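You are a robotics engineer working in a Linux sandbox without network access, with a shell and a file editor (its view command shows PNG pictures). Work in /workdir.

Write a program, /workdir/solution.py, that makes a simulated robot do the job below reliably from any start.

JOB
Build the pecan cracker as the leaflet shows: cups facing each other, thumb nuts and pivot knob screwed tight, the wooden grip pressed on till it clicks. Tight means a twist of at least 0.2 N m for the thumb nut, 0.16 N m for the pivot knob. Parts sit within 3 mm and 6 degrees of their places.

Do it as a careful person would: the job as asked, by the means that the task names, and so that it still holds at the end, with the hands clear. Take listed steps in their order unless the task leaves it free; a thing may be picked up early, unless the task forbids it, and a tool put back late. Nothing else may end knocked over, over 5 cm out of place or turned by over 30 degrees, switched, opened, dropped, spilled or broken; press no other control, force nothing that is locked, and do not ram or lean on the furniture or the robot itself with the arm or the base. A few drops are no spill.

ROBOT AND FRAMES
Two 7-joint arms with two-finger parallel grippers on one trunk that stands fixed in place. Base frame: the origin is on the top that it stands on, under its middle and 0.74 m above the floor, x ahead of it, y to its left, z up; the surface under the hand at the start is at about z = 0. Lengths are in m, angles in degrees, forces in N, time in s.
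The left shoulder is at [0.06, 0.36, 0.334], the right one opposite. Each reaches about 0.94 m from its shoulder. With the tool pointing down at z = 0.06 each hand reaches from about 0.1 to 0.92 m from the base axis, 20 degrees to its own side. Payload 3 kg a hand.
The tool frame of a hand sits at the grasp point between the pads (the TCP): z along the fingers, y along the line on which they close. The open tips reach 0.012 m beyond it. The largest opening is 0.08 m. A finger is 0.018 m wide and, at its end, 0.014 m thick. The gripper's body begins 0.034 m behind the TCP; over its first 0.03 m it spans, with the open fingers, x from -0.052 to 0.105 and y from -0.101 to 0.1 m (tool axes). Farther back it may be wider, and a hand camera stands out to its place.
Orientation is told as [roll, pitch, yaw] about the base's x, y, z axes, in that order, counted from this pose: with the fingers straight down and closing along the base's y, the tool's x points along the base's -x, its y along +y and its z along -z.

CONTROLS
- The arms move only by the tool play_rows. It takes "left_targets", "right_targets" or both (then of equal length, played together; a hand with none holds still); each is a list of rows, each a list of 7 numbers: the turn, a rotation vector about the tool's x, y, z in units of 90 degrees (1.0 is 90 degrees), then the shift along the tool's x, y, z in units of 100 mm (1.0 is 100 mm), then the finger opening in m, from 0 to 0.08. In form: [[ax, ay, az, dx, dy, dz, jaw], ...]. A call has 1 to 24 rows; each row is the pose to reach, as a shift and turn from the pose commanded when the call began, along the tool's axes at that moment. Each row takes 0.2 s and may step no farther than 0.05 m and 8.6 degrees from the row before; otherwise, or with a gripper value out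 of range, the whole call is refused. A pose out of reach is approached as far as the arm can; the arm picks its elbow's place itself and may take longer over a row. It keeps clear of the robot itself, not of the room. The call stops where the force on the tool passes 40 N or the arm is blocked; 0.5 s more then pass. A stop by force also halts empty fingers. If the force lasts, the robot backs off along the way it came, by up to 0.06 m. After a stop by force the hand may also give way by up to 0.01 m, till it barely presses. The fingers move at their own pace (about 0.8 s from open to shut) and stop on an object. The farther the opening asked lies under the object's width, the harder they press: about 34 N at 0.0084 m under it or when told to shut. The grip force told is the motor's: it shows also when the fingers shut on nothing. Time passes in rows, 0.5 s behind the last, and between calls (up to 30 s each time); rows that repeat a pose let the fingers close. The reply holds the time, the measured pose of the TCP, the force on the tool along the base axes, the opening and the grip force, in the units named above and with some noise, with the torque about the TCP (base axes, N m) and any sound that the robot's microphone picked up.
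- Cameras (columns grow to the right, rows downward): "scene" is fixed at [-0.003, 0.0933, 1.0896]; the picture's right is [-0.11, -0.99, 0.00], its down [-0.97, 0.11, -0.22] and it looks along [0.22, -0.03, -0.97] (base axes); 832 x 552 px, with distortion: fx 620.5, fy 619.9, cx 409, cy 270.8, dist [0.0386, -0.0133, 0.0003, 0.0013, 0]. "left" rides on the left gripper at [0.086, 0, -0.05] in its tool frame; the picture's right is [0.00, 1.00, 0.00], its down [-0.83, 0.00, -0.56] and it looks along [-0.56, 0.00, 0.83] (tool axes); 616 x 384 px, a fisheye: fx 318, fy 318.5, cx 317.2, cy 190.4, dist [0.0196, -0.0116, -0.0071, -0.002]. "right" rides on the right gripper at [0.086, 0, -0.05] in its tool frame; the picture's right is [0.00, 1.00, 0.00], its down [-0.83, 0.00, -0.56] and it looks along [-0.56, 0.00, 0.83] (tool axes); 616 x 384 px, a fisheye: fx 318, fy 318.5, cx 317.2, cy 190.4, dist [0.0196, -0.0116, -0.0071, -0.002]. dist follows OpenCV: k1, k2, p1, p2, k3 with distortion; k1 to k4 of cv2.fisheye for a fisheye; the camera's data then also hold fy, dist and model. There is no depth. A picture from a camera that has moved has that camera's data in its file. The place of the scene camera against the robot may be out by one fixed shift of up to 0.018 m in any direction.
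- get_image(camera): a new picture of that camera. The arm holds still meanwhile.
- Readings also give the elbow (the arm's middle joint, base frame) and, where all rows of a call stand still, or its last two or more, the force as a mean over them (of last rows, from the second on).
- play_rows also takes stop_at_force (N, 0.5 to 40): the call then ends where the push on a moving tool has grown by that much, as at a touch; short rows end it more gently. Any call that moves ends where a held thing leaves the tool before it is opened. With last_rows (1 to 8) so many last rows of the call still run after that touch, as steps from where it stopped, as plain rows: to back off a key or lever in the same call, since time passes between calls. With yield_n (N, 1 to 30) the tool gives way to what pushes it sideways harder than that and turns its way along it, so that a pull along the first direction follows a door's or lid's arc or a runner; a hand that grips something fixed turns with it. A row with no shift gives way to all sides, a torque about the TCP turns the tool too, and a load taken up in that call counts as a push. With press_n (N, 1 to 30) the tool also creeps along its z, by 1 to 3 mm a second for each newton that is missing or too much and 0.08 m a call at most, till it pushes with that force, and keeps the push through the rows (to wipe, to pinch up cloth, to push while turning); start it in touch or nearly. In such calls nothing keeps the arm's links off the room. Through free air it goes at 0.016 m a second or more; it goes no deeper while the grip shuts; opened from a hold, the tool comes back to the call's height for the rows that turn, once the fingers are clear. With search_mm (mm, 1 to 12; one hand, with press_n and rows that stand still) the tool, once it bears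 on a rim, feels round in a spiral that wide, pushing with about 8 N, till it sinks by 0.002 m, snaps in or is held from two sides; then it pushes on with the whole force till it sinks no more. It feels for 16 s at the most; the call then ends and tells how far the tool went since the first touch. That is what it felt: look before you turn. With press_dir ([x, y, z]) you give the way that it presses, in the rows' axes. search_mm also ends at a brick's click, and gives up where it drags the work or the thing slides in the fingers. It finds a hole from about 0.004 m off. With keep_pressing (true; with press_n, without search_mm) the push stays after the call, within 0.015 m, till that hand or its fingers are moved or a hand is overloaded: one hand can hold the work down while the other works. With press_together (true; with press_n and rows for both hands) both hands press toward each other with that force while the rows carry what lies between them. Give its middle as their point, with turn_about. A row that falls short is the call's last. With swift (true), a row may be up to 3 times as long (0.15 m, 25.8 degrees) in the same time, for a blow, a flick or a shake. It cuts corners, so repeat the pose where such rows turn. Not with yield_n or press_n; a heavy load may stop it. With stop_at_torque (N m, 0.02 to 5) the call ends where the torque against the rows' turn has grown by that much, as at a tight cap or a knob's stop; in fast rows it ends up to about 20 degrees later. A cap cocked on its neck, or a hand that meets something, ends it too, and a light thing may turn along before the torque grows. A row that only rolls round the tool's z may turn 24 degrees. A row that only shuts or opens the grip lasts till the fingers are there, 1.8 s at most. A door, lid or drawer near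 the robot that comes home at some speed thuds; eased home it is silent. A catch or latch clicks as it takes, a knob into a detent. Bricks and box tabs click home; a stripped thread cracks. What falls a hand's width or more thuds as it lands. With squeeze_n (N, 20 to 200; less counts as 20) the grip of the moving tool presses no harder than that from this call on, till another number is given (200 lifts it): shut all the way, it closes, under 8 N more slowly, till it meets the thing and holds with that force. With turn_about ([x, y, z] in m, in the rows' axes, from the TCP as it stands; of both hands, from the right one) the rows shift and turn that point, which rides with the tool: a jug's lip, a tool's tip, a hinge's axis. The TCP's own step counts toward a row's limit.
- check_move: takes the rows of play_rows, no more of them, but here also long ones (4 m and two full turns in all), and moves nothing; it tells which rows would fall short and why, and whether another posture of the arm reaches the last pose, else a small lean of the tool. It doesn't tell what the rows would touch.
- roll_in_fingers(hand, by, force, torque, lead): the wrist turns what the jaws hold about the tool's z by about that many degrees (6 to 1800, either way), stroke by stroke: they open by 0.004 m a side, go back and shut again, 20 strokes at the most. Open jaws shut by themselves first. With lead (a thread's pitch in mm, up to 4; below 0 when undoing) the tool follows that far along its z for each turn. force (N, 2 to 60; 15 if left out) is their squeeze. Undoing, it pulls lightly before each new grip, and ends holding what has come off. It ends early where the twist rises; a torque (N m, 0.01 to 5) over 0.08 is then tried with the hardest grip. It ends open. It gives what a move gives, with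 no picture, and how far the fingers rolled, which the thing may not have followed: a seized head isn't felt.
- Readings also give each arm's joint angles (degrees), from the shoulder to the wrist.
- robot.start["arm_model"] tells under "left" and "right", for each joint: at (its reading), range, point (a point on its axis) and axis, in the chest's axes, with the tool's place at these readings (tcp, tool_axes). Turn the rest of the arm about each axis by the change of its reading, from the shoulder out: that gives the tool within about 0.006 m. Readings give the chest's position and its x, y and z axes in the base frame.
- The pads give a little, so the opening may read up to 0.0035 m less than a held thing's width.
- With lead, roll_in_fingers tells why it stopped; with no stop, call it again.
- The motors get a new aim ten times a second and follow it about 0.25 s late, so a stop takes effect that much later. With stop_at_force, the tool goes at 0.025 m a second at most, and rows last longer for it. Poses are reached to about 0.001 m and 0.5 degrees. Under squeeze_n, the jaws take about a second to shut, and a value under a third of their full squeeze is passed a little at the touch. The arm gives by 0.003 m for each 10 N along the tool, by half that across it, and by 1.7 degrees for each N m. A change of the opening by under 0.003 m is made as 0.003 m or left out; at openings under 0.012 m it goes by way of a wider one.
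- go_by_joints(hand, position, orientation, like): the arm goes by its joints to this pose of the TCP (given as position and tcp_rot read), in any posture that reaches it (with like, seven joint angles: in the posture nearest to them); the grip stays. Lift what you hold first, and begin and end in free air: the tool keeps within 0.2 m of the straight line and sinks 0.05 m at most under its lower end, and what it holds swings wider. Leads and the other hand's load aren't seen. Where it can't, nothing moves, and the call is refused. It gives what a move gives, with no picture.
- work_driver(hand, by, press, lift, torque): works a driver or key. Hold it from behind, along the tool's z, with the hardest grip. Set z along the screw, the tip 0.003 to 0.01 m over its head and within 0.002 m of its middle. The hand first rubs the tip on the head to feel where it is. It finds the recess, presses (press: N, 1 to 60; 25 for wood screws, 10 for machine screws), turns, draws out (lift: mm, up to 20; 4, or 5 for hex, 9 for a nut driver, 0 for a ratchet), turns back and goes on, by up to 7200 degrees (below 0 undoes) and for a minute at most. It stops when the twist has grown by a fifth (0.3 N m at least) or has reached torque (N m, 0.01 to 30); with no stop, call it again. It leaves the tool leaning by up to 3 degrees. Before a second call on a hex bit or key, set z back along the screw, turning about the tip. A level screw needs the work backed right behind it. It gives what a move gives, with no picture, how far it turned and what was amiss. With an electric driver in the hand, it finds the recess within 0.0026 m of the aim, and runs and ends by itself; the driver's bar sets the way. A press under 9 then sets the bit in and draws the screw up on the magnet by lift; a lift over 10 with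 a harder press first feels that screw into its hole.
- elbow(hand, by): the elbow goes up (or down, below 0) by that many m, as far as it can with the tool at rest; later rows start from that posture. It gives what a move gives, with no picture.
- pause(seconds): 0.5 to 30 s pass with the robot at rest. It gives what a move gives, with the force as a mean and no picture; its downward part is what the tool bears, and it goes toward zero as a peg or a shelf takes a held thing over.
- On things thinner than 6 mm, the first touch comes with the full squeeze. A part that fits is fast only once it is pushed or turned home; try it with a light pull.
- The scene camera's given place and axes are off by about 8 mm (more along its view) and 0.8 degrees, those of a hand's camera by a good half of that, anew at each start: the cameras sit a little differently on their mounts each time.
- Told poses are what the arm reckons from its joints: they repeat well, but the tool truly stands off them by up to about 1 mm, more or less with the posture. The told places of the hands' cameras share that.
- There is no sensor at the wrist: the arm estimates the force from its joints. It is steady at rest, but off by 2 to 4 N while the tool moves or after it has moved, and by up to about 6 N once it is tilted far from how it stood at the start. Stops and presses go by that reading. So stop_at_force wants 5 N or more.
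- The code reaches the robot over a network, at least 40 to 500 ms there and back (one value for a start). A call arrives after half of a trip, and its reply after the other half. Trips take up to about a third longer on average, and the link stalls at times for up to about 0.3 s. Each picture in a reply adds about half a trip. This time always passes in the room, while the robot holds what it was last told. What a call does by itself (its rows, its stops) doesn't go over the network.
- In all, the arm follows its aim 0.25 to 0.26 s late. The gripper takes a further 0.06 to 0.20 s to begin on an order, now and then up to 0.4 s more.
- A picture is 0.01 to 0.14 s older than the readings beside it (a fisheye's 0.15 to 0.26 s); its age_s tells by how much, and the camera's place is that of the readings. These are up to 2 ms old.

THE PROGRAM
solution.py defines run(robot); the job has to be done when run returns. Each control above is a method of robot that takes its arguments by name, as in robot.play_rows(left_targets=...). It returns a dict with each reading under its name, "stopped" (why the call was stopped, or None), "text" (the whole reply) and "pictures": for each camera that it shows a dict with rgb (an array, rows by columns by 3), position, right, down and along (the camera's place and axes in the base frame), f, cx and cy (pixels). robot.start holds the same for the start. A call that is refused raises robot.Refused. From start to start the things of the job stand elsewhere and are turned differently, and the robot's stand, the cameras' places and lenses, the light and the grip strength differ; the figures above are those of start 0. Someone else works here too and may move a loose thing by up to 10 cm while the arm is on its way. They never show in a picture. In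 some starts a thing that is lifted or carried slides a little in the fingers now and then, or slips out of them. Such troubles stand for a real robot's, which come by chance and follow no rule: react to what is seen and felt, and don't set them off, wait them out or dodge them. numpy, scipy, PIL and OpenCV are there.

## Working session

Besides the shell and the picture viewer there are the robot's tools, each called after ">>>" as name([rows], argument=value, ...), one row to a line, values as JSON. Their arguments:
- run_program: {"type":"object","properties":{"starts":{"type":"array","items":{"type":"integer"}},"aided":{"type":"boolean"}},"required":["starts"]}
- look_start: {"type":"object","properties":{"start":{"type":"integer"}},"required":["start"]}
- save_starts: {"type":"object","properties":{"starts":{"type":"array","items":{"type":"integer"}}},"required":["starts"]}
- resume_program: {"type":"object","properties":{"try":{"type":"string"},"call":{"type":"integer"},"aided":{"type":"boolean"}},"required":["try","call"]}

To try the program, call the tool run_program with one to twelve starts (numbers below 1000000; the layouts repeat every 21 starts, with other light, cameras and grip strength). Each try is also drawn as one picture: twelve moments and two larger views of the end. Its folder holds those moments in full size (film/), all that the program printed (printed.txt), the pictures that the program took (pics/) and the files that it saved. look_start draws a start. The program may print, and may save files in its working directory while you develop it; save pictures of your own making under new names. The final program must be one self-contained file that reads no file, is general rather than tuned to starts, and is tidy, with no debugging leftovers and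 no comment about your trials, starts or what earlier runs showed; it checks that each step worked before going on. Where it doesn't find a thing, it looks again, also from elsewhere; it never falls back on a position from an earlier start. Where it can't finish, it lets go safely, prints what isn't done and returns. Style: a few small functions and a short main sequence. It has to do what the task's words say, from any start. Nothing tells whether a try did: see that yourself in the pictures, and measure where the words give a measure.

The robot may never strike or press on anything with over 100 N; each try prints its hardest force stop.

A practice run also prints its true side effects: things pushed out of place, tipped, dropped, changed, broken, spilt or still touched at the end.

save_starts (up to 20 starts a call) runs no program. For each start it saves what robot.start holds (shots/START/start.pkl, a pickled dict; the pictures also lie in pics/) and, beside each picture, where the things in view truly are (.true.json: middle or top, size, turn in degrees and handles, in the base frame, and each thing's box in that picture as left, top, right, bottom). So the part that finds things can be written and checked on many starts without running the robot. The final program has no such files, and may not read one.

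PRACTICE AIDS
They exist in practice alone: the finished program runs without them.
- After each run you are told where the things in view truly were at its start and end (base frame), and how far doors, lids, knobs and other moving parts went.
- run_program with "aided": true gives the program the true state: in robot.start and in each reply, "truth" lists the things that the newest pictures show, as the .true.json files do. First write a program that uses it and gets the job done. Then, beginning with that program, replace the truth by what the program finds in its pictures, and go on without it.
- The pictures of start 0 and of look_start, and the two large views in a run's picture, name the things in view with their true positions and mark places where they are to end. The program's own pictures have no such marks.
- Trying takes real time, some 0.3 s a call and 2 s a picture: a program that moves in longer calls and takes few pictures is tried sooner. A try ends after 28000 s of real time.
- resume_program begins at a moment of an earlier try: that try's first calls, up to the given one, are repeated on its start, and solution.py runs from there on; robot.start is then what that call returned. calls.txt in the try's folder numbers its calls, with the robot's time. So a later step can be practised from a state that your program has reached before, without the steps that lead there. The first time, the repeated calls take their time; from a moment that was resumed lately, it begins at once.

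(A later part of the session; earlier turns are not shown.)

>>> run_program(starts=[105,106,107,108,109,110,111,112,113,114,115], aided=false)

```text
start 105: the program ran to its end; ended at 1897 s after 1139 calls; force stops 0; side effects: none; picture: runs/031_start105/film.png
truly, at the start (base frame, m): cracker base middle [0.355, 0.05, 0.038], turned -90.0 degrees; shell pan middle [0.456, 0.353, 0.006], turned -100.0 degrees; anvil block middle [0.239, 0.307, 0.016], turned -154.0 degrees; ram bar middle [0.147, 0.066, 0.017], turned 159.0 degrees; pivot spacer middle [0.235, -0.096, 0.01], turned -140.0 degrees; cracker lever middle [0.312, -0.176, 0.013], turned -76.0 degrees; toggle link middle [0.514, -0.288, 0.004], turned 125.0 degrees; shell guard middle [0.294, 0.393, 0.029], turned -109.0 degrees; thumb nut middle [0.488, 0.179, 0.007], turned 45.0 degrees; thumb nut middle [0.464, 0.109, 0.007], turned 91.0 degrees; thumb nut middle [0.411, 0.276, 0.007], turned -102.0 degrees; pivot knob middle [0.174, -0.038, 0.008], turned 146.0 degrees; leaflet middle [0.631, 0.019, 0.133], turned -90.0 degrees
truly, at the end (base frame, m): cracker base middle [0.354, 0.05, 0.038], turned -90.0 degrees; shell pan middle [0.355, 0.105, 0.033], turned -91.0 degrees; anvil block middle [0.355, 0.15, 0.043], turned -90.0 degrees; ram bar middle [0.354, 0.035, 0.056], turned -90.0 degrees; keeper plate middle [0.353, 0.037, 0.062], turned -90.0 degrees; pivot spacer middle [0.396, -0.06, 0.037], turned 11.0 degrees; cracker lever middle [0.322, -0.059, 0.06], turned -90.0 degrees; toggle link middle [0.353, -0.032, 0.061], turned 89.0 degrees; shell guard middle [0.354, 0.105, 0.06], turned -91.0 degrees; thumb nut middle [0.326, 0.038, 0.073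], turned -117.0 degrees; thumb nut middle [0.355, 0.154, 0.066], turned -79.0 degrees; thumb nut middle [0.382, 0.037, 0.073], turned -71.0 degrees; pivot knob middle [0.395, -0.06, 0.065], turned 65.0 degrees; lever grip middle [0.244, -0.058, 0.077], turned 90.0 degrees
ram: it slipped out of the fingers
shell guard: it is not down in its seat

start 106: the program ran to its end; ended at 2206 s after 1169 calls; force stops 0; side effects: none; picture: runs/031_start106/film.png
truly, at the start (base frame, m): cracker base middle [0.378, 0.134, 0.038], turned 94.0 degrees; shell pan middle [0.454, 0.509, 0.006], turned 135.0 degrees; anvil block middle [0.298, 0.436, 0.016], turned -99.0 degrees; ram bar middle [0.099, 0.155, 0.017], turned 134.0 degrees; keeper plate middle [0.131, -0.188, 0.004], turned 138.0 degrees; pivot spacer middle [0.329, -0.151, 0.01], turned -49.0 degrees; cracker lever middle [0.37, -0.078, 0.013], turned -85.0 degrees; toggle link middle [0.327, -0.241, 0.004], turned -4.0 degrees; shell guard middle [0.24, 0.547, 0.029], turned 85.0 degrees; thumb nut middle [0.516, 0.422, 0.007], turned -136.0 degrees; thumb nut middle [0.36, 0.399, 0.007], turned 170.0 degrees; thumb nut middle [0.184, 0.41, 0.007], turned 53.0 degrees; pivot knob middle [0.229, 0.2, 0.008], turned -40.0 degrees; lever grip middle [0.162, 0.017, 0.014], turned 115.0 degrees; leaflet middle [0.628, 0.089, 0.133], turned -80.0 degrees
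truly, at the end (base frame, m): cracker base middle [0.377, 0.134, 0.038], turned 94.0 degrees; shell pan middle [0.381, 0.08, 0.033], turned 95.0 degrees; anvil block middle [0.385, 0.036, 0.043], turned 94.0 degrees; ram bar middle [0.376, 0.15, 0.056], turned 94.0 degrees; keeper plate middle [0.376, 0.148, 0.062], turned -86.0 degrees; pivot spacer middle [0.328, 0.241, 0.037], turned 121.0 degrees; cracker lever middle [0.399, 0.246, 0.06], turned 94.0 degrees; toggle link middle [0.371, 0.216, 0.061], turned 94.0 degrees; shell guard middle [0.381, 0.08, 0.06], turned 94.0 degrees; thumb nut middle [0.404, 0.149, 0.073], turned -107.0 degrees; thumb nut middle [0.385, 0.031, 0.066], turned -83.0 degrees; thumb nut middle [0.349, 0.145, 0.073], turned -16.0 degrees; pivot knob middle [0.328, 0.241, 0.065], turned -17.0 degrees; lever grip middle [0.477, 0.251, 0.077], turned 109.0 degrees
anvil: it is not where it was
thumb nut: it slipped out of the fingers
thumb nut: it slipped out of the fingers

start 107: the program ran to its end; ended at 2027 s after 1110 calls; force stops 2, the hardest at 40 N; side effects: none; picture: runs/031_start107/film.png
truly, at the start (base frame, m): cracker base middle [0.366, 0.033, 0.038], turned -93.0 degrees; shell pan middle [0.142, 0.148, 0.006], turned 82.0 degrees; anvil block middle [0.373, 0.312, 0.016], turned 60.0 degrees; ram bar middle [0.168, -0.108, 0.017], turned -171.0 degrees; keeper plate middle [0.145, 0.034, 0.004], turned 63.0 degrees; pivot spacer middle [0.265, -0.192, 0.01], turned -60.0 degrees; cracker lever middle [0.389, -0.175, 0.013], turned -84.0 degrees; toggle link middle [0.407, -0.335, 0.004], turned -102.0 degrees; shell guard middle [0.366, 0.43, 0.029], turned -77.0 degrees;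 thumb nut middle [0.096, 0.216, 0.007], turned 140.0 degrees; thumb nut middle [0.286, 0.327, 0.007], turned 102.0 degrees; thumb nut middle [0.463, 0.286, 0.007], turned -51.0 degrees; pivot knob middle [0.067, -0.125, 0.008], turned 166.0 degrees; lever grip middle [0.098, -0.23, 0.014], turned -117.0 degrees; leaflet middle [0.604, 0.126, 0.133], turned -90.0 degrees
truly, at the end (base frame, m): cracker base middle [0.364, 0.032, 0.038], turned -94.0 degrees; shell pan middle [0.368, 0.086, 0.033], turned 86.0 degrees; anvil block middle [0.371, 0.13, 0.043], turned -94.0 degrees; ram bar middle [0.364, 0.017, 0.056], turned -94.0 degrees; keeper plate middle [0.363, 0.019, 0.062], turned -94.0 degrees; pivot spacer middle [0.399, -0.08, 0.037], turned 72.0 degrees; cracker lever middle [0.328, -0.076, 0.06], turned -94.0 degrees; toggle link middle [0.359, -0.05, 0.061], turned -94.0 degrees; shell guard middle [0.368, 0.085, 0.06], turned -93.0 degrees; thumb nut middle [0.371, 0.136, 0.066], turned 80.0 degrees; thumb nut middle [0.391, 0.017, 0.073], turned -87.0 degrees; thumb nut middle [0.336, 0.021, 0.073], turned 96.0 degrees; pivot knob middle [0.399, -0.081, 0.065], turned 58.0 degrees; lever grip middle [0.25, -0.07, 0.077], turned 129.0 degrees
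grip: it is not where it was

start 108: the program ran to its end; ended at 1595 s after 1033 calls; force stops 0; side effects: none; picture: runs/031_start108/film.png
truly, at the start (base frame, m): cracker base middle [0.347, -0.04, 0.038], turned -103.0 degrees; shell pan middle [0.092, 0.084, 0.006], turned 109.0 degrees; anvil block middle [0.525, 0.243, 0.016], turned -50.0 degrees; ram bar middle [0.14, -0.178, 0.017], turned 4.0 degrees; keeper plate middle [0.042, -0.225, 0.004], turned -23.0 degrees; pivot spacer middle [0.244, -0.253, 0.01], turned -44.0 degrees; cracker lever middle [0.368, -0.255, 0.013], turned -90.0 degrees; toggle link middle [0.514, -0.338, 0.004], turned 80.0 degrees; shell guard middle [0.238, 0.215, 0.029], turned 81.0 degrees; thumb nut middle [0.121, 0.207, 0.007], turned -53.0 degrees; thumb nut middle [0.106, -0.041, 0.007], turned 106.0 degrees; thumb nut middle [0.324, 0.215, 0.007], turned -12.0 degrees; pivot knob middle [0.334, -0.347, 0.008], turned 12.0 degrees; lever grip middle [0.179, -0.244, 0.014], turned 154.0 degrees; leaflet middle [0.637, -0.046, 0.133], turned -93.0 degrees
truly, at the end (base frame, m): cracker base middle [0.346, -0.04, 0.038], turned -104.0 degrees; shell pan middle [0.359, 0.013, 0.033], turned 76.0 degrees; anvil block middle [0.37, 0.057, 0.043], turned -104.0 degrees; ram bar middle [0.342, -0.054, 0.056], turned -103.0 degrees; keeper plate middle [0.342, -0.052, 0.062], turned -104.0 degrees; pivot spacer middle [0.36, -0.156, 0.037], turned 122.0 degrees; cracker lever middle [0.29, -0.139, 0.06], turned -104.0 degrees; toggle link middle [0.327, -0.119, 0.061], turned 75.0 degrees; shell guard middle [0.36, 0.013, 0.06], turned 76.0 degrees; thumb nut middle [0.37, -0.059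, 0.073], turned -135.0 degrees; thumb nut middle [0.316, -0.045, 0.073], turned 143.0 degrees; thumb nut middle [0.372, 0.061, 0.066], turned -23.0 degrees; pivot knob middle [0.36, -0.156, 0.065], turned -73.0 degrees; lever grip middle [0.215, -0.12, 0.077], turned 76.0 degrees

start 109: the program ran to its end; ended at 1637 s after 1004 calls; force stops 1, the hardest at 40 N; side effects: none; picture: runs/031_start109/film.png
truly, at the start (base frame, m): cracker base middle [0.364, -0.123, 0.038], turned -85.0 degrees; shell pan middle [0.427, 0.235, 0.006], turned -108.0 degrees; anvil block middle [0.292, 0.164, 0.016], turned 22.0 degrees; ram bar middle [0.166, -0.109, 0.017], turned 3.0 degrees; keeper plate middle [0.105, -0.218, 0.004], turned -47.0 degrees; pivot spacer middle [0.158, -0.497, 0.01], turned 2.0 degrees; cracker lever middle [0.348, -0.462, 0.013], turned -89.0 degrees; toggle link middle [0.419, -0.348, 0.004], turned -42.0 degrees; shell guard middle [0.153, 0.016, 0.029], turned 13.0 degrees; thumb nut middle [0.144, 0.144, 0.007], turned 19.0 degrees; thumb nut middle [0.237, -0.221, 0.007], turned 75.0 degrees; thumb nut middle [0.307, 0.1, 0.007], turned 52.0 degrees; pivot knob middle [0.335, -0.348, 0.008], turned -119.0 degrees; lever grip middle [0.321, -0.574, 0.014], turned -143.0 degrees; leaflet middle [0.606, -0.146, 0.133], turned -88.0 degrees
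truly, at the end (base frame, m): cracker base middle [0.364, -0.123, 0.038], turned -86.0 degrees; shell pan middle [0.36, -0.069, 0.033], turned -86.0 degrees; anvil block middle [0.357, -0.024, 0.043], turned -86.0 degrees; ram bar middle [0.366, -0.138, 0.056], turned -86.0 degrees; keeper plate middle [0.365, -0.137, 0.062], turned -85.0 degrees; pivot spacer middle [0.414, -0.229, 0.037], turned -142.0 degrees; cracker lever middle [0.342, -0.235, 0.06], turned -86.0 degrees; toggle link middle [0.37, -0.206, 0.061], turned 93.0 degrees; shell guard middle [0.36, -0.068, 0.06], turned 94.0 degrees; thumb nut middle [0.356, -0.02, 0.066], turned 97.0 degrees; thumb nut middle [0.393, -0.134, 0.073], turned 108.0 degrees; thumb nut middle [0.337, -0.138, 0.073], turned 73.0 degrees; pivot knob middle [0.414, -0.23, 0.065], turned -6.0 degrees; lever grip middle [0.264, -0.24, 0.077], turned -41.0 degrees
shell pan: it is not where it was

start 110: the program ran to its end; ended at 1816 s after 1019 calls; force stops 0; side effects: none; picture: runs/031_start110/film.png
truly, at the start (base frame, m): cracker base middle [0.355, 0.05, 0.038], turned -90.0 degrees; shell pan middle [0.435, 0.321, 0.006], turned -106.0 degrees; anvil block middle [0.26, 0.468, 0.016], turned 7.0 degrees; ram bar middle [0.207, 0.092, 0.017], turned 14.0 degrees; keeper plate middle [0.134, 0.195, 0.004], turned -23.0 degrees; pivot spacer middle [0.175, -0.003, 0.01], turned -73.0 degrees; cracker lever middle [0.48, -0.023, 0.013], turned 5.0 degrees; toggle link middle [0.144, -0.168, 0.004], turned 48.0 degrees; shell guard middle [0.53, 0.436, 0.029], turned -132.0 degrees; thumb nut middle [0.317, 0.423, 0.007], turned -11.0 degrees; thumb nut middle [0.306, 0.337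, 0.007], turned -147.0 degrees; thumb nut middle [0.494, 0.146, 0.007], turned 90.0 degrees; pivot knob middle [0.291, -0.365, 0.008], turned 2.0 degrees; lever grip middle [0.468, -0.225, 0.014], turned 62.0 degrees; leaflet middle [0.635, 0.153, 0.133], turned -88.0 degrees
truly, at the end (base frame, m): cracker base middle [0.355, 0.05, 0.038], turned -90.0 degrees; shell pan middle [0.354, 0.105, 0.033], turned -90.0 degrees; anvil block middle [0.355, 0.149, 0.043], turned -90.0 degrees; ram bar middle [0.355, 0.034, 0.056], turned -91.0 degrees; keeper plate middle [0.355, 0.036, 0.062], turned -90.0 degrees; pivot spacer middle [0.396, -0.06, 0.037], turned 77.0 degrees; cracker lever middle [0.325, -0.06, 0.06], turned -90.0 degrees; toggle link middle [0.355, -0.033, 0.061], turned 90.0 degrees; shell guard middle [0.355, 0.104, 0.06], turned -90.0 degrees; thumb nut middle [0.355, 0.154, 0.066], turned -117.0 degrees; thumb nut middle [0.383, 0.037, 0.073], turned -178.0 degrees; thumb nut middle [0.327, 0.037, 0.073], turned -143.0 degrees; pivot knob middle [0.396, -0.06, 0.065], turned -10.0 degrees; lever grip middle [0.247, -0.059, 0.077], turned 91.0 degrees
anvil: it is not where it was
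grip: it is not where it was

start 111: the program ran to its end; ended at 1857 s after 1056 calls; force stops 0; side effects: none; picture: runs/031_start111/film.png
truly, at the start (base frame, m): cracker base middle [0.351, -0.022, 0.038], turned -93.0 degrees; shell pan middle [0.03, 0.213, 0.006], turned 122.0 degrees; anvil block middle [0.257, 0.174, 0.016], turned -19.0 degrees; ram bar middle [0.096, 0.12, 0.017], turned -155.0 degrees; keeper plate middle [0.234, -0.259, 0.004], turned -2.0 degrees; pivot spacer middle [0.489, -0.098, 0.01], turned 132.0 degrees; cracker lever middle [0.378, -0.3, 0.013], turned 93.0 degrees; toggle link middle [0.255, -0.423, 0.004], turned 173.0 degrees; shell guard middle [0.495, 0.299, 0.029], turned 134.0 degrees; thumb nut middle [0.414, 0.175, 0.007], turned 1.0 degrees; thumb nut middle [0.347, 0.182, 0.007], turned 88.0 degrees; thumb nut middle [0.368, 0.318, 0.007], turned 125.0 degrees; pivot knob middle [0.101, -0.079, 0.008], turned 120.0 degrees; lever grip middle [0.454, -0.405, 0.014], turned -62.0 degrees; leaflet middle [0.639, 0.022, 0.133], turned -86.0 degrees
truly, at the end (base frame, m): cracker base middle [0.35, -0.022, 0.038], turned -93.0 degrees; shell pan middle [0.353, 0.032, 0.033], turned 86.0 degrees; anvil block middle [0.356, 0.076, 0.043], turned -92.0 degrees; ram bar middle [0.35, -0.037, 0.056], turned -93.0 degrees; keeper plate middle [0.349, -0.035, 0.062], turned 87.0 degrees; pivot spacer middle [0.386, -0.133, 0.037], turned 10.0 degrees; cracker lever middle [0.314, -0.13, 0.06], turned -93.0 degrees; toggle link middle [0.346, -0.104, 0.061], turned -93.0 degrees; shell guard middle [0.353, 0.032, 0.06], turned 87.0 degrees; thumb nut middle [0.321, -0.033, 0.073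], turned 94.0 degrees; thumb nut middle [0.377, -0.036, 0.073], turned 108.0 degrees; thumb nut middle [0.356, 0.082, 0.066], turned 157.0 degrees; pivot knob middle [0.386, -0.134, 0.065], turned -132.0 degrees; lever grip middle [0.236, -0.126, 0.077], turned -49.0 degrees
shell pan: there is no free way for the arm
shell pan: there is no free way for the arm
shell pan: there is no free way for the arm
shell pan: there is no free way for the arm
shell pan: there is no free way for the arm
ram: it is not where it was

start 112: the program ran to its end; ended at 1502 s after 705 calls; force stops 0; side effects: none; picture: runs/031_start112/film.png
truly, at the start (base frame, m): cracker base middle [0.355, 0.05, 0.038], turned -90.0 degrees; shell pan middle [0.221, 0.276, 0.006], turned 135.0 degrees; anvil block middle [0.582, 0.312, 0.016], turned 23.0 degrees; ram bar middle [0.341, -0.256, 0.017], turned 173.0 degrees; keeper plate middle [0.042, -0.121, 0.004], turned 42.0 degrees; pivot spacer middle [0.219, 0.082, 0.01], turned 155.0 degrees; cracker lever middle [0.344, -0.173, 0.013], turned 89.0 degrees; toggle link middle [0.271, -0.398, 0.004], turned -27.0 degrees; shell guard middle [0.458, 0.381, 0.029], turned -104.0 degrees; thumb nut middle [0.333, 0.43, 0.007], turned -36.0 degrees; thumb nut middle [0.414, 0.252, 0.007], turned -10.0 degrees; pivot knob middle [0.188, -0.059, 0.008], turned -63.0 degrees; lever grip middle [0.195, -0.276, 0.014], turned -123.0 degrees; leaflet middle [0.583, -0.04, 0.133], turned -94.0 degrees
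truly, at the end (base frame, m): cracker base middle [0.355, 0.05, 0.038], turned -90.0 degrees; shell pan middle [0.354, 0.104, 0.033], turned -90.0 degrees; anvil block middle [0.355, 0.15, 0.043], turned -90.0 degrees; ram bar middle [0.355, 0.035, 0.056], turned -90.0 degrees; keeper plate middle [0.356, 0.037, 0.062], turned -90.0 degrees; pivot spacer middle [0.219, 0.082, 0.01], turned 155.0 degrees; cracker lever middle [0.344, -0.173, 0.013], turned 89.0 degrees; toggle link middle [0.271, -0.398, 0.004], turned -27.0 degrees; shell guard middle [0.458, 0.381, 0.029], turned -104.0 degrees; thumb nut middle [0.355, 0.154, 0.066], turned 136.0 degrees; thumb nut middle [0.141, 0.385, 0.007], turned 75.0 degrees; thumb nut middle [0.414, 0.252, 0.007], turned -10.0 degrees; pivot knob middle [0.188, -0.059, 0.008], turned -63.0 degrees; lever grip middle [0.195, -0.276, 0.014], turned -123.0 degrees
thumb nut: the fingers did not close on it
thumb nut: the place is out of reach
thumb nut: the place is out of reach
thumb nut: the place is out of reach
thumb nut: the place is out of reach
thumb nut: the place is out of reach
thumb nut: the place is out of reach
thumb nut: the place is out of reach
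thumb nut: the place is out of reach
thumb nut: the place is out of reach
thumb nut: the place is out of reach
thumb nut: the place is out of reach
Stopped at thumb nut: the place is out of reach. Not fitted: thumb nut, thumb nut, spacer, lever, pivot knob, toggle link, grip, shell guard

start 113: the program ran to its end; ended at 1926 s after 1159 calls; force stops 0; side effects: none; picture: runs/031_start113/film.png
truly, at the start (base frame, m): cracker base middle [0.337, -0.162, 0.038], turned -91.0 degrees; shell pan middle [0.371, 0.101, 0.006], turned 1.0 degrees; anvil block middle [0.127, 0.08, 0.016], turned -157.0 degrees; ram bar middle [0.107, -0.123, 0.017], turned -176.0 degrees; keeper plate middle [0.291, 0.074, 0.004], turned 145.0 degrees; pivot spacer middle [0.38, -0.517, 0.01], turned -23.0 degrees; cracker lever middle [0.368, -0.355, 0.013], turned -90.0 degrees; toggle link middle [0.238, -0.559, 0.004], turned -129.0 degrees; shell guard middle [0.488, 0.075, 0.029], turned -52.0 degrees; thumb nut middle [0.245, 0.219, 0.007], turned 21.0 degrees; thumb nut middle [0.482, -0.043, 0.007], turned -129.0 degrees; thumb nut middle [0.402, 0.224, 0.007], turned 135.0 degrees; pivot knob middle [0.312, -0.414, 0.008], turned 112.0 degrees; lever grip middle [0.239, -0.399, 0.014], turned -8.0 degrees; leaflet middle [0.653, -0.203, 0.133], turned -89.0 degrees
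truly, at the end (base frame, m): cracker base middle [0.335, -0.161, 0.038], turned -92.0 degrees; shell pan middle [0.338, -0.107, 0.033], turned -92.0 degrees; anvil block middle [0.339, -0.063, 0.043], turned -91.0 degrees; ram bar middle [0.336, -0.177, 0.056], turned -92.0 degrees; keeper plate middle [0.335, -0.174, 0.062], turned 88.0 degrees; pivot spacer middle [0.375, -0.272, 0.037], turned 126.0 degrees; cracker lever middle [0.303, -0.27, 0.06], turned -92.0 degrees; toggle link middle [0.333, -0.244, 0.061], turned 89.0 degrees; shell guard middle [0.339, -0.108, 0.06], turned -92.0 degrees; thumb nut middle [0.339, -0.057, 0.066], turned -164.0 degrees; thumb nut middle [0.363, -0.175, 0.073], turned -108.0 degrees; thumb nut middle [0.307, -0.173, 0.073], turned 123.0 degrees; pivot knob middle [0.374, -0.273, 0.065], turned -168.0 degrees; lever grip middle [0.225, -0.268, 0.077], turned 77.0 degrees
thumb nut: it is not on its thread

start 114: the program ran to its end; ended at 1889 s after 1050 calls; force stops 1, the hardest at 40 N; side effects: none; picture: runs/031_start114/film.png
truly, at the start (base frame, m): cracker base middle [0.326, -0.061, 0.038], turned -92.0 degrees; shell pan middle [0.118, 0.056, 0.006], turned 78.0 degrees; anvil block middle [0.177, -0.053, 0.016], turned -169.0 degrees; ram bar middle [0.11, 0.225, 0.017], turned -94.0 degrees; keeper plate middle [0.197, -0.301, 0.004], turned 176.0 degrees; pivot spacer middle [0.349, -0.415, 0.01], turned -26.0 degrees; cracker lever middle [0.399, -0.254, 0.013], turned -91.0 degrees; toggle link middle [0.23, -0.417, 0.004], turned -32.0 degrees; shell guard middle [0.439, 0.181, 0.029], turned 28.0 degrees; thumb nut middle [0.359, 0.219, 0.007], turned 128.0 degrees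; thumb nut middle [0.463, 0.021, 0.007], turned -17.0 degrees; thumb nut middle [0.363, 0.272, 0.007], turned -101.0 degrees; pivot knob middle [0.184, -0.209, 0.008], turned -83.0 degrees; lever grip middle [0.331, -0.32, 0.014], turned 73.0 degrees; leaflet middle [0.651, -0.112, 0.133], turned -86.0 degrees
truly, at the end (base frame, m): cracker base middle [0.325, -0.062, 0.038], turned -93.0 degrees; shell pan middle [0.327, -0.007, 0.033], turned 87.0 degrees; anvil block middle [0.33, 0.036, 0.043], turned -93.0 degrees; ram bar middle [0.325, -0.077, 0.056], turned -93.0 degrees; keeper plate middle [0.325, -0.074, 0.062], turned 88.0 degrees; pivot spacer middle [0.362, -0.174, 0.037], turned 33.0 degrees; cracker lever middle [0.29, -0.17, 0.06], turned -92.0 degrees; toggle link middle [0.321, -0.144, 0.061], turned -93.0 degrees; shell guard middle [0.327, -0.007, 0.06], turned 87.0 degrees; thumb nut middle [0.352, -0.076, 0.073], turned 135.0 degrees; thumb nut middle [0.296, -0.073, 0.073], turned 80.0 degrees; thumb nut middle [0.33, 0.042, 0.066], turned -24.0 degrees; pivot knob middle [0.362, -0.173, 0.065], turned 137.0 degrees; lever grip middle [0.212, -0.167, 0.077], turned 100.0 degrees

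start 115: the program ran to its end; ended at 2016 s after 991 calls; force stops 1, the hardest at 40 N; side effects: none; picture: runs/031_start115/film.png
truly, at the start (base frame, m): cracker base middle [0.389, 0.045, 0.038], turned -82.0 degrees; shell pan middle [0.351, 0.301, 0.006], turned -63.0 degrees; anvil block middle [0.254, 0.336, 0.016], turned -179.0 degrees; ram bar middle [0.217, 0.062, 0.017], turned -45.0 degrees; keeper plate middle [0.171, 0.17, 0.004], turned 178.0 degrees; pivot spacer middle [0.24, -0.203, 0.01], turned 112.0 degrees; cracker lever middle [0.387, -0.151, 0.013], turned -91.0 degrees; toggle link middle [0.097, -0.023, 0.004], turned -148.0 degrees; shell guard middle [0.261, 0.478, 0.029], turned 117.0 degrees; thumb nut middle [0.108, 0.23, 0.007], turned 18.0 degrees; thumb nut middle [0.253, 0.142, 0.007], turned 167.0 degrees; thumb nut middle [0.453, 0.315, 0.007], turned 44.0 degrees; pivot knob middle [0.351, -0.27, 0.008], turned -36.0 degrees; lever grip middle [0.228, -0.136, 0.014], turned 131.0 degrees; leaflet middle [0.647, 0.082, 0.133], turned -91.0 degrees
truly, at the end (base frame, m): cracker base middle [0.387, 0.045, 0.038], turned -83.0 degrees; shell pan middle [0.38, 0.098, 0.033], turned -83.0 degrees; anvil block middle [0.374, 0.144, 0.043], turned -83.0 degrees; ram bar middle [0.389, 0.029, 0.056], turned -83.0 degrees; keeper plate middle [0.389, 0.033, 0.062], turned -82.0 degrees; pivot spacer middle [0.441, -0.058, 0.037], turned 45.0 degrees; cracker lever middle [0.37, -0.068, 0.06], turned -83.0 degrees; toggle link middle [0.397, -0.037, 0.061], turned -82.0 degrees; shell guard middle [0.381, 0.099, 0.06], turned 97.0 degrees; thumb nut middle [0.416, 0.036, 0.073], turned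 -21.0 degrees; thumb nut middle [0.374, 0.148, 0.066], turned -21.0 degrees; thumb nut middle [0.36, 0.029, 0.073], turned 38.0 degrees; pivot knob middle [0.442, -0.059, 0.065], turned 37.0 degrees; lever grip middle [0.293, -0.078, 0.077], turned -27.0 degrees
```

```bash
cd /workdir && ls && ls runs | tail -15 && cat runs/031_start112/printed.txt && tail -60 runs/031_start112/calls.txt && ls runs/031_start112 runs/031_start112/pics | tail -40
```

```text
dev
pics
runs
shots
solution.py
src
start0
tmp
030_start50
030_start52
030_start59
030_start60
031_start105
031_start106
031_start107
031_start108
031_start109
031_start110
031_start111
031_start112
031_start113
031_start114
031_start115
thumb nut: the fingers did not close on it
thumb nut: the place is out of reach
thumb nut: the place is out of reach
thumb nut: the place is out of reach
thumb nut: the place is out of reach
thumb nut: the place is out of reach
thumb nut: the place is out of reach
thumb nut: the place is out of reach
thumb nut: the place is out of reach
thumb nut: the place is out of reach
thumb nut: the place is out of reach
thumb nut: the place is out of reach
Stopped at thumb nut: the place is out of reach. Not fitted: thumb nut, thumb nut, spacer, lever, pivot knob, toggle link, grip, shell guard
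646 1353.3 s go_by_joints
647 1354.8 s pause
648 1355.3 s get_image
649 1357.3 s go_by_joints
650 1359.1 s go_by_joints
651 1360.6 s pause
652 1361.0 s get_image
653 1363.0 s go_by_joints
654 1364.7 s go_by_joints
655 1366.6 s go_by_joints
656 1368.5 s go_by_joints
657 1369.9 s pause
658 1370.4 s get_image
659 1372.7 s go_by_joints
660 1374.2 s pause
661 1374.7 s get_image
662 1376.6 s go_by_joints
663 1378.0 s pause
664 1378.5 s get_image
665 1380.9 s go_by_joints
666 1382.9 s go_by_joints
667 1384.3 s pause
668 1384.8 s get_image
669 1386.8 s go_by_joints
670 1388.8 s go_by_joints
671 1390.2 s pause
672 1390.7 s get_image
673 1393.5 s go_by_joints
674 1395.2 s go_by_joints
675 1396.6 s pause
676 1397.2 s get_image
677 1415.5 s go_by_joints
678 1417.2 s go_by_joints
679 1419.6 s go_by_joints
680 1421.3 s go_by_joints
681 1422.7 s pause
682 1423.1 s get_image
683 1425.7 s go_by_joints
684 1427.5 s go_by_joints
685 1429.4 s go_by_joints
686 1431.0 s pause
687 1431.6 s get_image
688 1447.0 s go_by_joints
689 1448.9 s go_by_joints
690 1450.5 s pause
691 1451.0 s get_image
692 1453.9 s go_by_joints
693 1456.0 s go_by_joints
694 1457.4 s pause
695 1457.8 s get_image
696 1473.5 s go_by_joints
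697 1475.1 s go_by_joints
698 1476.5 s pause
699 1477.0 s get_image
700 1479.6 s go_by_joints
701 1481.7 s go_by_joints
702 1483.1 s pause
703 1483.7 s get_image
704 1499.8 s go_by_joints
705 1501.8 s go_by_joints
684_left.json
684_left.png
688_left.json
688_left.png
693_left.json
693_left.png
696_left.json
696_left.png
699_left.json
699_left.png
703_left.json
703_left.png
707_left.json
707_left.png
711_left.json
711_left.png
717_right.json
717_right.png
721_right.json
721_right.png
724_right.json
724_right.png
728_right.json
728_right.png
732_right.json
732_right.png
736_right.json
736_right.png
742_left.json
742_left.png
747_left.json
747_left.png
752_left.json
752_left.png
756_left.json
756_left.png
760_left.json
760_left.png
764_left.json
764_left.png
```

```bash
cd /workdir && wc -l src/*.py && cat src/g_handle.py src/h_pick.py
```

```text
  191 src/a_geometry.py
  130 src/b_parts.py
  267 src/c_vision.py
  223 src/d_arms.py
  243 src/e_room.py
  194 src/f_find.py
  149 src/g_handle.py
  208 src/h_pick.py
  169 src/i_fit.py
   71 src/j_main.py
 1845 total
# ---------------------------------------------------------------- planning grasps

HOVER = 65
LEANS = {0: 2, 15: 2, 30: 2, 45: 2, -15: 2, -25: 3, 50: 2, 54: 6, 57: 10}      # tilts, and how low the tips get, mm
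TILTED = np.array([hand_pose((0, 0, 0), 0, tilt) for tilt in range(-45, 80, 3)])


@dataclass
class Hold:
    """A way to take a part: the tool's pose in the part's frame, and the jaws' width on it."""
    tool: np.ndarray
    width: float
    cost: float = 0


def pinch_pose(x, y, tips, yaw, tilt):
    """The tool's pose with the lowest corners of the fingers at the height tips (all in mm)."""
    height = tips + 12 * np.cos(np.radians(tilt)) + 9 * abs(np.sin(np.radians(tilt)))
    return hand_pose(np.array([x, y, height]) * MM, yaw, tilt)


def fitting_holds(part):
    """The holds with which a part can go straight to its seat."""
    if part.lies_on_side():
        return [Hold(inv(part.lying) @ pinch_pose(*part.pinch, yaw, tilt), part.width)
                for yaw, tilt in ((0, 45), (0, 30), (180, -20), (180, -10))]
    return [Hold(pinch_pose(*part.pinch, yaw, 0), part.width) for yaw in part.yaws]


def landings(part, hold):
    """How a part in this hold can be put down, turned as far as may be to how it should lie: (cost, down) by cost."""
    downs = -TILTED[:, 2, :3] @ hold.tool[:3, :3].T
    downs = np.where(part.lean(downs)[:, None] < 5, part.righted(downs), downs)
    heights = ((part.model.corners - hold.tool[:3, 3]) @ downs.T).max(0)
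    fall = np.maximum(0, -lowest(TILTED, hand_boxes(hold.width)) - heights) / MM
    return sorted(zip(part.lean(downs) / 6 + fall / 2 + between(-TILTED[:, :3, 2], UP) / 100, downs), key=lambda item: item[0])


def rough_holds(part):
    """The holds that do for moving a part to a better place or turning it over, the surest first."""
    lying = part.squared()
    points = apply(lying, skin(part.model.solids, 1.5 * MM))
    middle, holds = points.mean(0) / MM, []
    heights = np.round([0, middle[2] - 10, points[:, 2].max() / MM - 12])
    leans = {(tilt, max(tips, least)) for tilt, least in LEANS.items() for tips in heights}
    for yaw, (tilt, tips) in itertools.product(range(0, 360, 15), sorted(leans)):
        tool, ahead = pinch_pose(*middle[:2], tips, yaw, tilt), turn('z', yaw)[:3, 0]
        x, y, z = apply(inv(tool), points).T / MM
        for along in np.r_[-72:-16:8, -16:16:2 if tilt > 45 else 8, 16:73:8]:
            steps = (np.outer(along + np.r_[0, -4, 4, 0, -11, 11], ahead) + np.outer([0, 0, 0, 2.5, 0, 0], UP)) @ tool[:3, :3]
            pads, *moved = (abs(x - steps[:, :1]) < 8.5) & (abs(z - 2 - steps[:, 2:]) < 9.5)
            if pads.sum() < 20:
                continue
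            width, across = np.ptp(y[pads]), (y[pads].max() + y[pads].min()) / 2
            # The jaws would squeeze out what is widest at the edge of the pads, and swing what they pinch at a point.
            losses = [width - np.ptp(y[pads & other]) if (pads & other).any() else 1 for other in moved]
            slant = max(*losses[:3], np.ptp(y[pads | moved[0] | moved[1]]) - width)
            if 6.5 < width < 76 and slant < 4.5:
                cost = (3 * slant + 0.2 * sum(losses[3:]) + np.hypot(along, across) / 15 + abs(tilt) / 30
                        + 60 / (np.ptp(x[pads]) * np.ptp(z[pads]) + 10) + 3 * (width < 12) + 2 * (width > 66))
                holds.append(Hold(inv(lying) @ pose(along * MM * ahead) @ tool @ shift(y=across), width, cost))
    if part.lean(part.down()) > 20 and holds:
        turning = np.array([landings(part, hold)[0][0] for hold in holds])
        turning -= np.clip((part.lean(part.down()) - 80) / 6, 0, turning.min())
        holds = [replace(hold, cost=hold.cost / 2 + extra) for hold, extra in zip(holds, turning)]
    return sorted(holds, key=lambda hold: hold.cost)


def dragging_holds(part):
    """The poses with the shut fingers just over a flat spot of the part."""
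    lying = part.squared()
    points, holds = apply(lying, skin(part.model.solids, 1.5 * MM)) / MM, []
    low, high = points[:, :2].min(0), points[:, :2].max(0)
    for share in [(0, 0)] if part.turns is ANY_WAY else itertools.product((-1, 0, 1), repeat=2):
        point = (low + high) / 2 + ((high - low) / 2 - 6) * share
        distances = norm(points[:, :2] - point, axis=1)
        top = points[distances < 16, 2].max(initial=0)
        if distances.min() > 2 or ((distances < 16) & (points[:, 2] > top - 0.5)).sum() < 30:
            continue
        for yaw, tilt in itertools.product(range(0, 360, 15), (0, -20, 25, 45)):
            back = 12 * np.sin(np.radians(tilt)) - 9 * np.sign(tilt) * np.cos(np.radians(tilt))
            tool = pinch_pose(*point + back * turn('z', yaw)[:2, 0], top + 5, yaw, tilt)
            holds.append(Hold(inv(lying) @ tool, 0, abs(tilt) / 45 + norm(share)))
    return holds


def pick_ways(room, arm, part, holds):
    slacks = ((18, 0), (9, 1), (6, 3))[:3 if len(holds) < 10 else 2] if holds[0].width else ((0, 0),)
    return room.feasible([Way(arm, part.pose @ hold.tool, min(hold.width + slack, 80), hold.cost + cost, hold)
                          for hold in holds for slack, cost in slacks], HOVER, 1.3)


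def screwing_pose(room, part, yaw):
    return hand_pose(apply(room.seat(part), (0, 0, 0.015)), yaw)


def open_yaws(room, arm, part):
    """For every fifth degree of yaw, whether the open hand has room round the part's seat."""
    tools = [screwing_pose(room, part, yaw) for yaw in range(0, 360, 5)]
    return gap_to_boxes(tools, hand_boxes(part.width + 16), room.obstacles(arm, part, parked=True)) > MM


def free_turn(arm, yaws, tool, q, sense=1):
    """How many degrees the hand can roll within the open yaws and well within its last joint's range."""
    ends = (arm.limits[:, 6] - q[6]) * sense * np.sign(arm.axes[6] @ arm.home[:3, 2])
    turns = np.arange(5, ends.max() - 12, 5)
    free = yaws[np.rint((heading(tool @ DOWN) - sense * turns) / 5).astype(int) % 72]
    return 5 * max(0, int(np.cumprod(free).sum()) - 1)


def seat_ways(room, arm, part, hold, margin=1):
    ways = room.feasible([Way(arm, room.seat(part) @ other @ hold.tool, hold.width + 7, 0, other)
                          for other in part.turns], part.entry + 30, margin, skip=part)
    if part.pitch and ways:
        yaws = open_yaws(room, arm, part)
        for way in ways:
            way.cost += 200 / (20 + free_turn(arm, yaws, way.goal, way.q))
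    return cheapest(ways)


def seating_holds(room, part, down):
    """For each arm, the holds with which it can fit the part that lies so, at the cost of doing so."""
    holds = {arm: [] for arm in room.arms}
    turns = [turn('z', np.degrees(np.arctan2(down[1], down[0])))] if part.lies_on_side() else part.turns
    for arm, hold in itertools.product(room.arms, fitting_holds(part)):
        for seat in seat_ways(room, arm, part, hold)[:1]:
            holds[arm] += [Hold(other @ hold.tool, hold.width, seat.cost) for other in turns]
    return holds


def direct_ways(room, part, holds):
    """The ways to take the part by one of the seating holds, the best first."""
    return cheapest([way for arm in room.arms if holds[arm] for way in pick_ways(room, arm, part, holds[arm])])


def regrip_ways(room, part):
    """The ways to take hold of a part that stands on the base."""
    holds = ([Hold(pinch_pose(0, 0, 16, 0, 0), part.width)] if part.clicks else fitting_holds(part))
    holds = [Hold(other @ hold.tool, hold.width) for hold in holds for other in part.turns]
    return direct_ways(room, part, dict.fromkeys(room.arms, holds))


def rough_ways(room, part):
    holds, found = rough_holds(part), []
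    for k in range(0, len(holds), 30):
        found += direct_ways(room, part, dict.fromkeys(room.arms, holds[k:k + 30]))
        if sum(way.cost < holds[k].cost + 3 for way in found) > 3:
            break
    return cheapest(found)
# ---------------------------------------------------------------- handling parts

TOUCH = 8       # N
GIVE = 0.3      # mm that an arm gives for each N
EASY = 3.5      # the cost of a way that needs no better one


def refind(room, part, views, mm, degrees):
    """Fits a part that stands where it was last seen, or nearly."""
    others = room.built()
    T, _ = fit(part, part.pose, views, (mm, mm, 0.5), (0, 0, degrees), others)
    if support_of(part, T, views[-1:], others) < 0.35:
        raise Trouble('it is not where it was')
    part.pose = T


def approach(room, part, ways):
    """Brings a hand to the part by the first way that is open; returns that way and a view from over the part."""
    way = room.go(ways)
    way.arm.jaws(way.opening)
    view = way.arm.look()
    refind(room, part, [view], 4, 5)
    for height in (HOVER - 8, 0):
        way.arm.move(shift(z=height) @ part.pose @ way.hold.tool, step=4, stop_at_force=TOUCH)
    return way, view


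def pick(room, part, ways):
    """Takes the part, and returns the arm that has it."""
    way, view = approach(room, part, ways)
    arm, hold = way.arm, way.hold
    refind(room, part, [view, arm.look()], 1.5, 1.5)
    arm.move(part.pose @ hold.tool, 0.7, stop_at_force=TOUCH)
    arm.jaws(0)
    if not -4.5 < arm.width - hold.width < 3:
        raise Trouble('the fingers did not close on it')
    held = inv(arm.tool) @ part.pose
    arm.load, arm.held = part, shift(y=-apply(held, hold.tool[:3, 3])[1] / MM) @ held
    arm.held = inv(arm.tool) @ fit(part, arm.tool @ arm.held, [arm.look()], (0.3, 0.5, 0.2), (0.2, 0.2, 1),
                                   frame=arm.tool)[0]
    return arm


def lift(arm, mm):
    if not arm.slide(shift(z=mm) @ arm.tool):
        raise Trouble('it is stuck')


def check_hold(arm, view):
    """Finds how the load sits in the fingers, in which it may have slid or turned; returns the support."""
    expected, best = arm.tool @ arm.held, -1
    for mm, degrees, gain in ((0.2, 0.2, 0), (3, 0.3, 0.08), (3, 5, 0.07), (6, 15, 0.1)):
        T, support = fit(arm.load, expected, [view], (mm, min(mm, 0.4), mm), (0.3, degrees, min(degrees, 0.7)),
                         frame=arm.tool @ shift(z=5))
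        if support > best + gain:
            arm.held, best = inv(arm.tool) @ T if support > 0.35 else arm.held, support
    return best


def let_go(arm, rise, slack=7):
    """Eases the push, so that the hand does not spring down, then opens the jaws and rises."""
    part, arm.load = arm.load, None
    if part:
        part.pose = arm.tool @ arm.held
    if arm.push > 3:
        arm.slide(shift(z=min(GIVE * (arm.push - 2), 2)) @ arm.tool)
    if arm.opening == 0:
        arm.jaws(arm.width + slack + 1)
    arm.move(shift(z=rise) @ arm.tool, step=8)


def spare_places(room, part):
    """Points of the table, well apart, that are free, easy to reach and not far from the part; the best first."""
    points = np.array([(x, y, 0) for x in np.arange(0.16, 0.6, 0.02) for y in np.arange(-0.48, 0.49, 0.02)])
    taken = np.vstack([room.stand[room.stand[:, 2] < 0.15, :3]]
                      + [apply(thing.pose, skin) for thing, skin in room.skins.items()
                         if thing is not part and thing.pose is not None])
    gaps = cdist(points[:, :2], taken[:, :2]).min(1) - norm(part.model.points - part.model.middle, axis=1).max()
    shoulders = cdist(points[:, :2], [arm.pivots[0, :2] for arm in room.arms]).min(1)
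    cost = 0.5 * norm(points - part.middle(), axis=1) + 6 * np.maximum(0.06 - gaps, 0) + 3 * np.maximum(0.34 - shoulders, 0)
    due = next(other for other in room.parts if other is part or not other.fitted)
    if due is not part and due.pose is not None:
        cost += 5 * np.maximum(0.25 - norm(points - due.middle(), axis=1), 0)
    for _ in range(16):
        point = points[cost.argmin()]
        cost[norm(points - point, axis=1) < 0.07] = np.inf
        yield point


def spare_ways(room, arm, down):
    """Ways to put the load down, with this direction of its own downward, where it can be taken better."""
    part, was, found = arm.load, arm.load.pose, []
    holds, lying = seating_holds(room, part, down), part.model.resting(down)
    tool = lying @ inv(arm.held)
    rise = shift(z=max(0, 0.7 - lowest(tool[None], hand_boxes(arm.width + 10))[0] / MM))
    lying = turn('z', heading(arm.tool @ inv(tool))) @ lying
    for rank, point in enumerate(list(spare_places(room, part))):
        poses = {yaw: pose(point) @ turn('z', yaw) @ lying for yaw in range(-180, 180, 30)}
        spots = [Way(arm, rise @ T @ inv(arm.held), arm.width + 10, rank / 8 + abs(yaw) / 360, T) for yaw, T in poses.items()]
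        for way in room.feasible(spots, HOVER, 8)[:2 if part.turns is ANY_WAY and abs(down[2]) > 0.9 else 8]:
            part.pose = way.hold
            if room.gap_round(part) > 8:
                onward = price(direct_ways(room, part, holds)) if part.lean(down) < 1 else 0
                found.append(replace(way, cost=way.cost + onward))
        if sum(way.cost < EASY + rank / 2 for way in found) > 2:
            break
    part.pose = was
    return cheapest(found)


def set_aside(room, arm):
    """Puts the load down on a free place."""
    options = (spare_ways(room, arm, down) for _, down in landings(arm.load, Hold(inv(arm.held), arm.width))[:15:3])
    part, way = arm.load, room.go(next(filter(None, options), []))
    check_hold(arm, arm.look())
    goal = way.hold @ inv(arm.held)
    if lowest(goal[None], hand_boxes(arm.width + 10)) < 0.5 * MM or angle(inv(goal) @ way.goal) > 8:
        goal = way.goal
    if arm.slide(shift(z=30) @ goal, 4, stop_at_force=TOUCH):
        arm.slide(shift(z=-2) @ goal, 2, stop_at_force=TOUCH)
    let_go(arm, HOVER, 10)
    part.pose = way.hold


def drag_ways(room, part):
    """Ways to draw a part along the table to where it can be gripped, at the cost of doing both."""
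    was, found = part.pose, []
    seating, rough = seating_holds(room, part, part.down()), dict.fromkeys(room.arms, rough_holds(part)[:320:8])
    starts = direct_ways(room, part, dict.fromkeys(room.arms, dragging_holds(part)))[:150]
    starts = [way for k, way in enumerate(starts) if all(way.likeness(other) < 0.3 for other in starts[:k])][:5]
    obstacles, points = room.obstacles(room.arms[0], part, parked=True), apply(was, room.skins[part])

    def gap(step):
        return (cdist(points + step, obstacles[:, :3]) - obstacles[:, 3]).min()

    trails, least = dict.fromkeys(range(0, 360, 15), starts), min(gap(0), 0.01) - 1.5 * MM
    for length in np.arange(1, 7) * 0.04:
        for yaw, ways in trails.items():
            ahead = (room.base.pose @ turn('z', yaw))[:3, 0]
            step, clear = pose(length * ahead), ways and min(gap(length * ahead), gap((length - 0.02) * ahead)) > least
            trails[yaw] = [way for way in ways if clear and room.feasible([replace(way, goal=step @ way.goal)], 30, 2, part)]
            if trails[yaw]:
                part.pose = step @ was
                onward = min(price(direct_ways(room, part, seating)), price(direct_ways(room, part, rough)) + EASY - 1)
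                found += [replace(way, step=step, cost=way.cost / 2 + onward + 5 * length) for way in trails[yaw]]
        if price(found) < EASY + 25 * length:
            break
    part.pose = was
    return cheapest(found)


def drag(room, part, ways):
    """Draws a part under the tips of the shut fingers."""
    way = approach(room, part, ways)[0]
    arm, down = way.arm, dict(press_n=4, press_dir=(-way.goal[2, :3]).tolist())
    arm.play(arm.rows(arm.tool, 1) * 8, **down)
    arm.slide(way.step @ arm.tool, 5, **down)
    part.pose = way.step @ part.pose
    let_go(arm, 30)
    seek(room, part)


def relocate(room, part, ways):
    toppled = part.lean(part.down()) > 3
    arm = pick(room, part, ways)
    lift(arm, HOVER)
    set_aside(room, arm)
    if toppled:
        seek(room, part)


def blocker(room, part, cost):
    """A loose part without which this one could be taken for less than the cost."""
    loose = [other for other in room.parts if other is not part and other.pose is not None and not other.fitted
             and norm(other.middle() - part.middle()) < 0.2]
    poses, found = [other.pose for other in loose], None
    for other in sorted(loose, key=lambda other: norm(other.middle() - part.middle()))[:4]:
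        other.pose = None
        if price(rough_ways(room, part)) < cost:
            found = other
            break
    for other, T in zip(loose, poses):
        other.pose = T
    return found


def fetch(room, part):
    """Takes the part so that it can be fitted; if need be, it is first turned over or brought to a better place."""
    for hop in range(6):
        direct = direct_ways(room, part, seating_holds(room, part, part.down()))
        if price(direct) < EASY + 1 + 3 * hop or hop == 5:
            break
        rough, drags, other = rough_ways(room, part), [], None
        if min(price(rough), price(direct) - 2) > 2 * EASY:
            other = blocker(room, part, min(price(rough) - EASY, 4 * EASY))
            if apply(part.pose, part.model.corners)[:, 2].min() < 3 * MM:
                drags = drag_ways(room, part)
        if other and price(aside := rough_ways(room, other)) < min(price(rough), 4 * EASY):
            relocate(room, other, aside)
        elif price(drags) + 1 + hop < min(price(direct), price(rough) + EASY - 1):
            drag(room, part, drags)
        elif price(rough) + EASY - 1 < price(direct):
            relocate(room, part, rough)
        else:
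            break
    arm = pick(room, part, direct)
    lift(arm, HOVER)
    return arm
```

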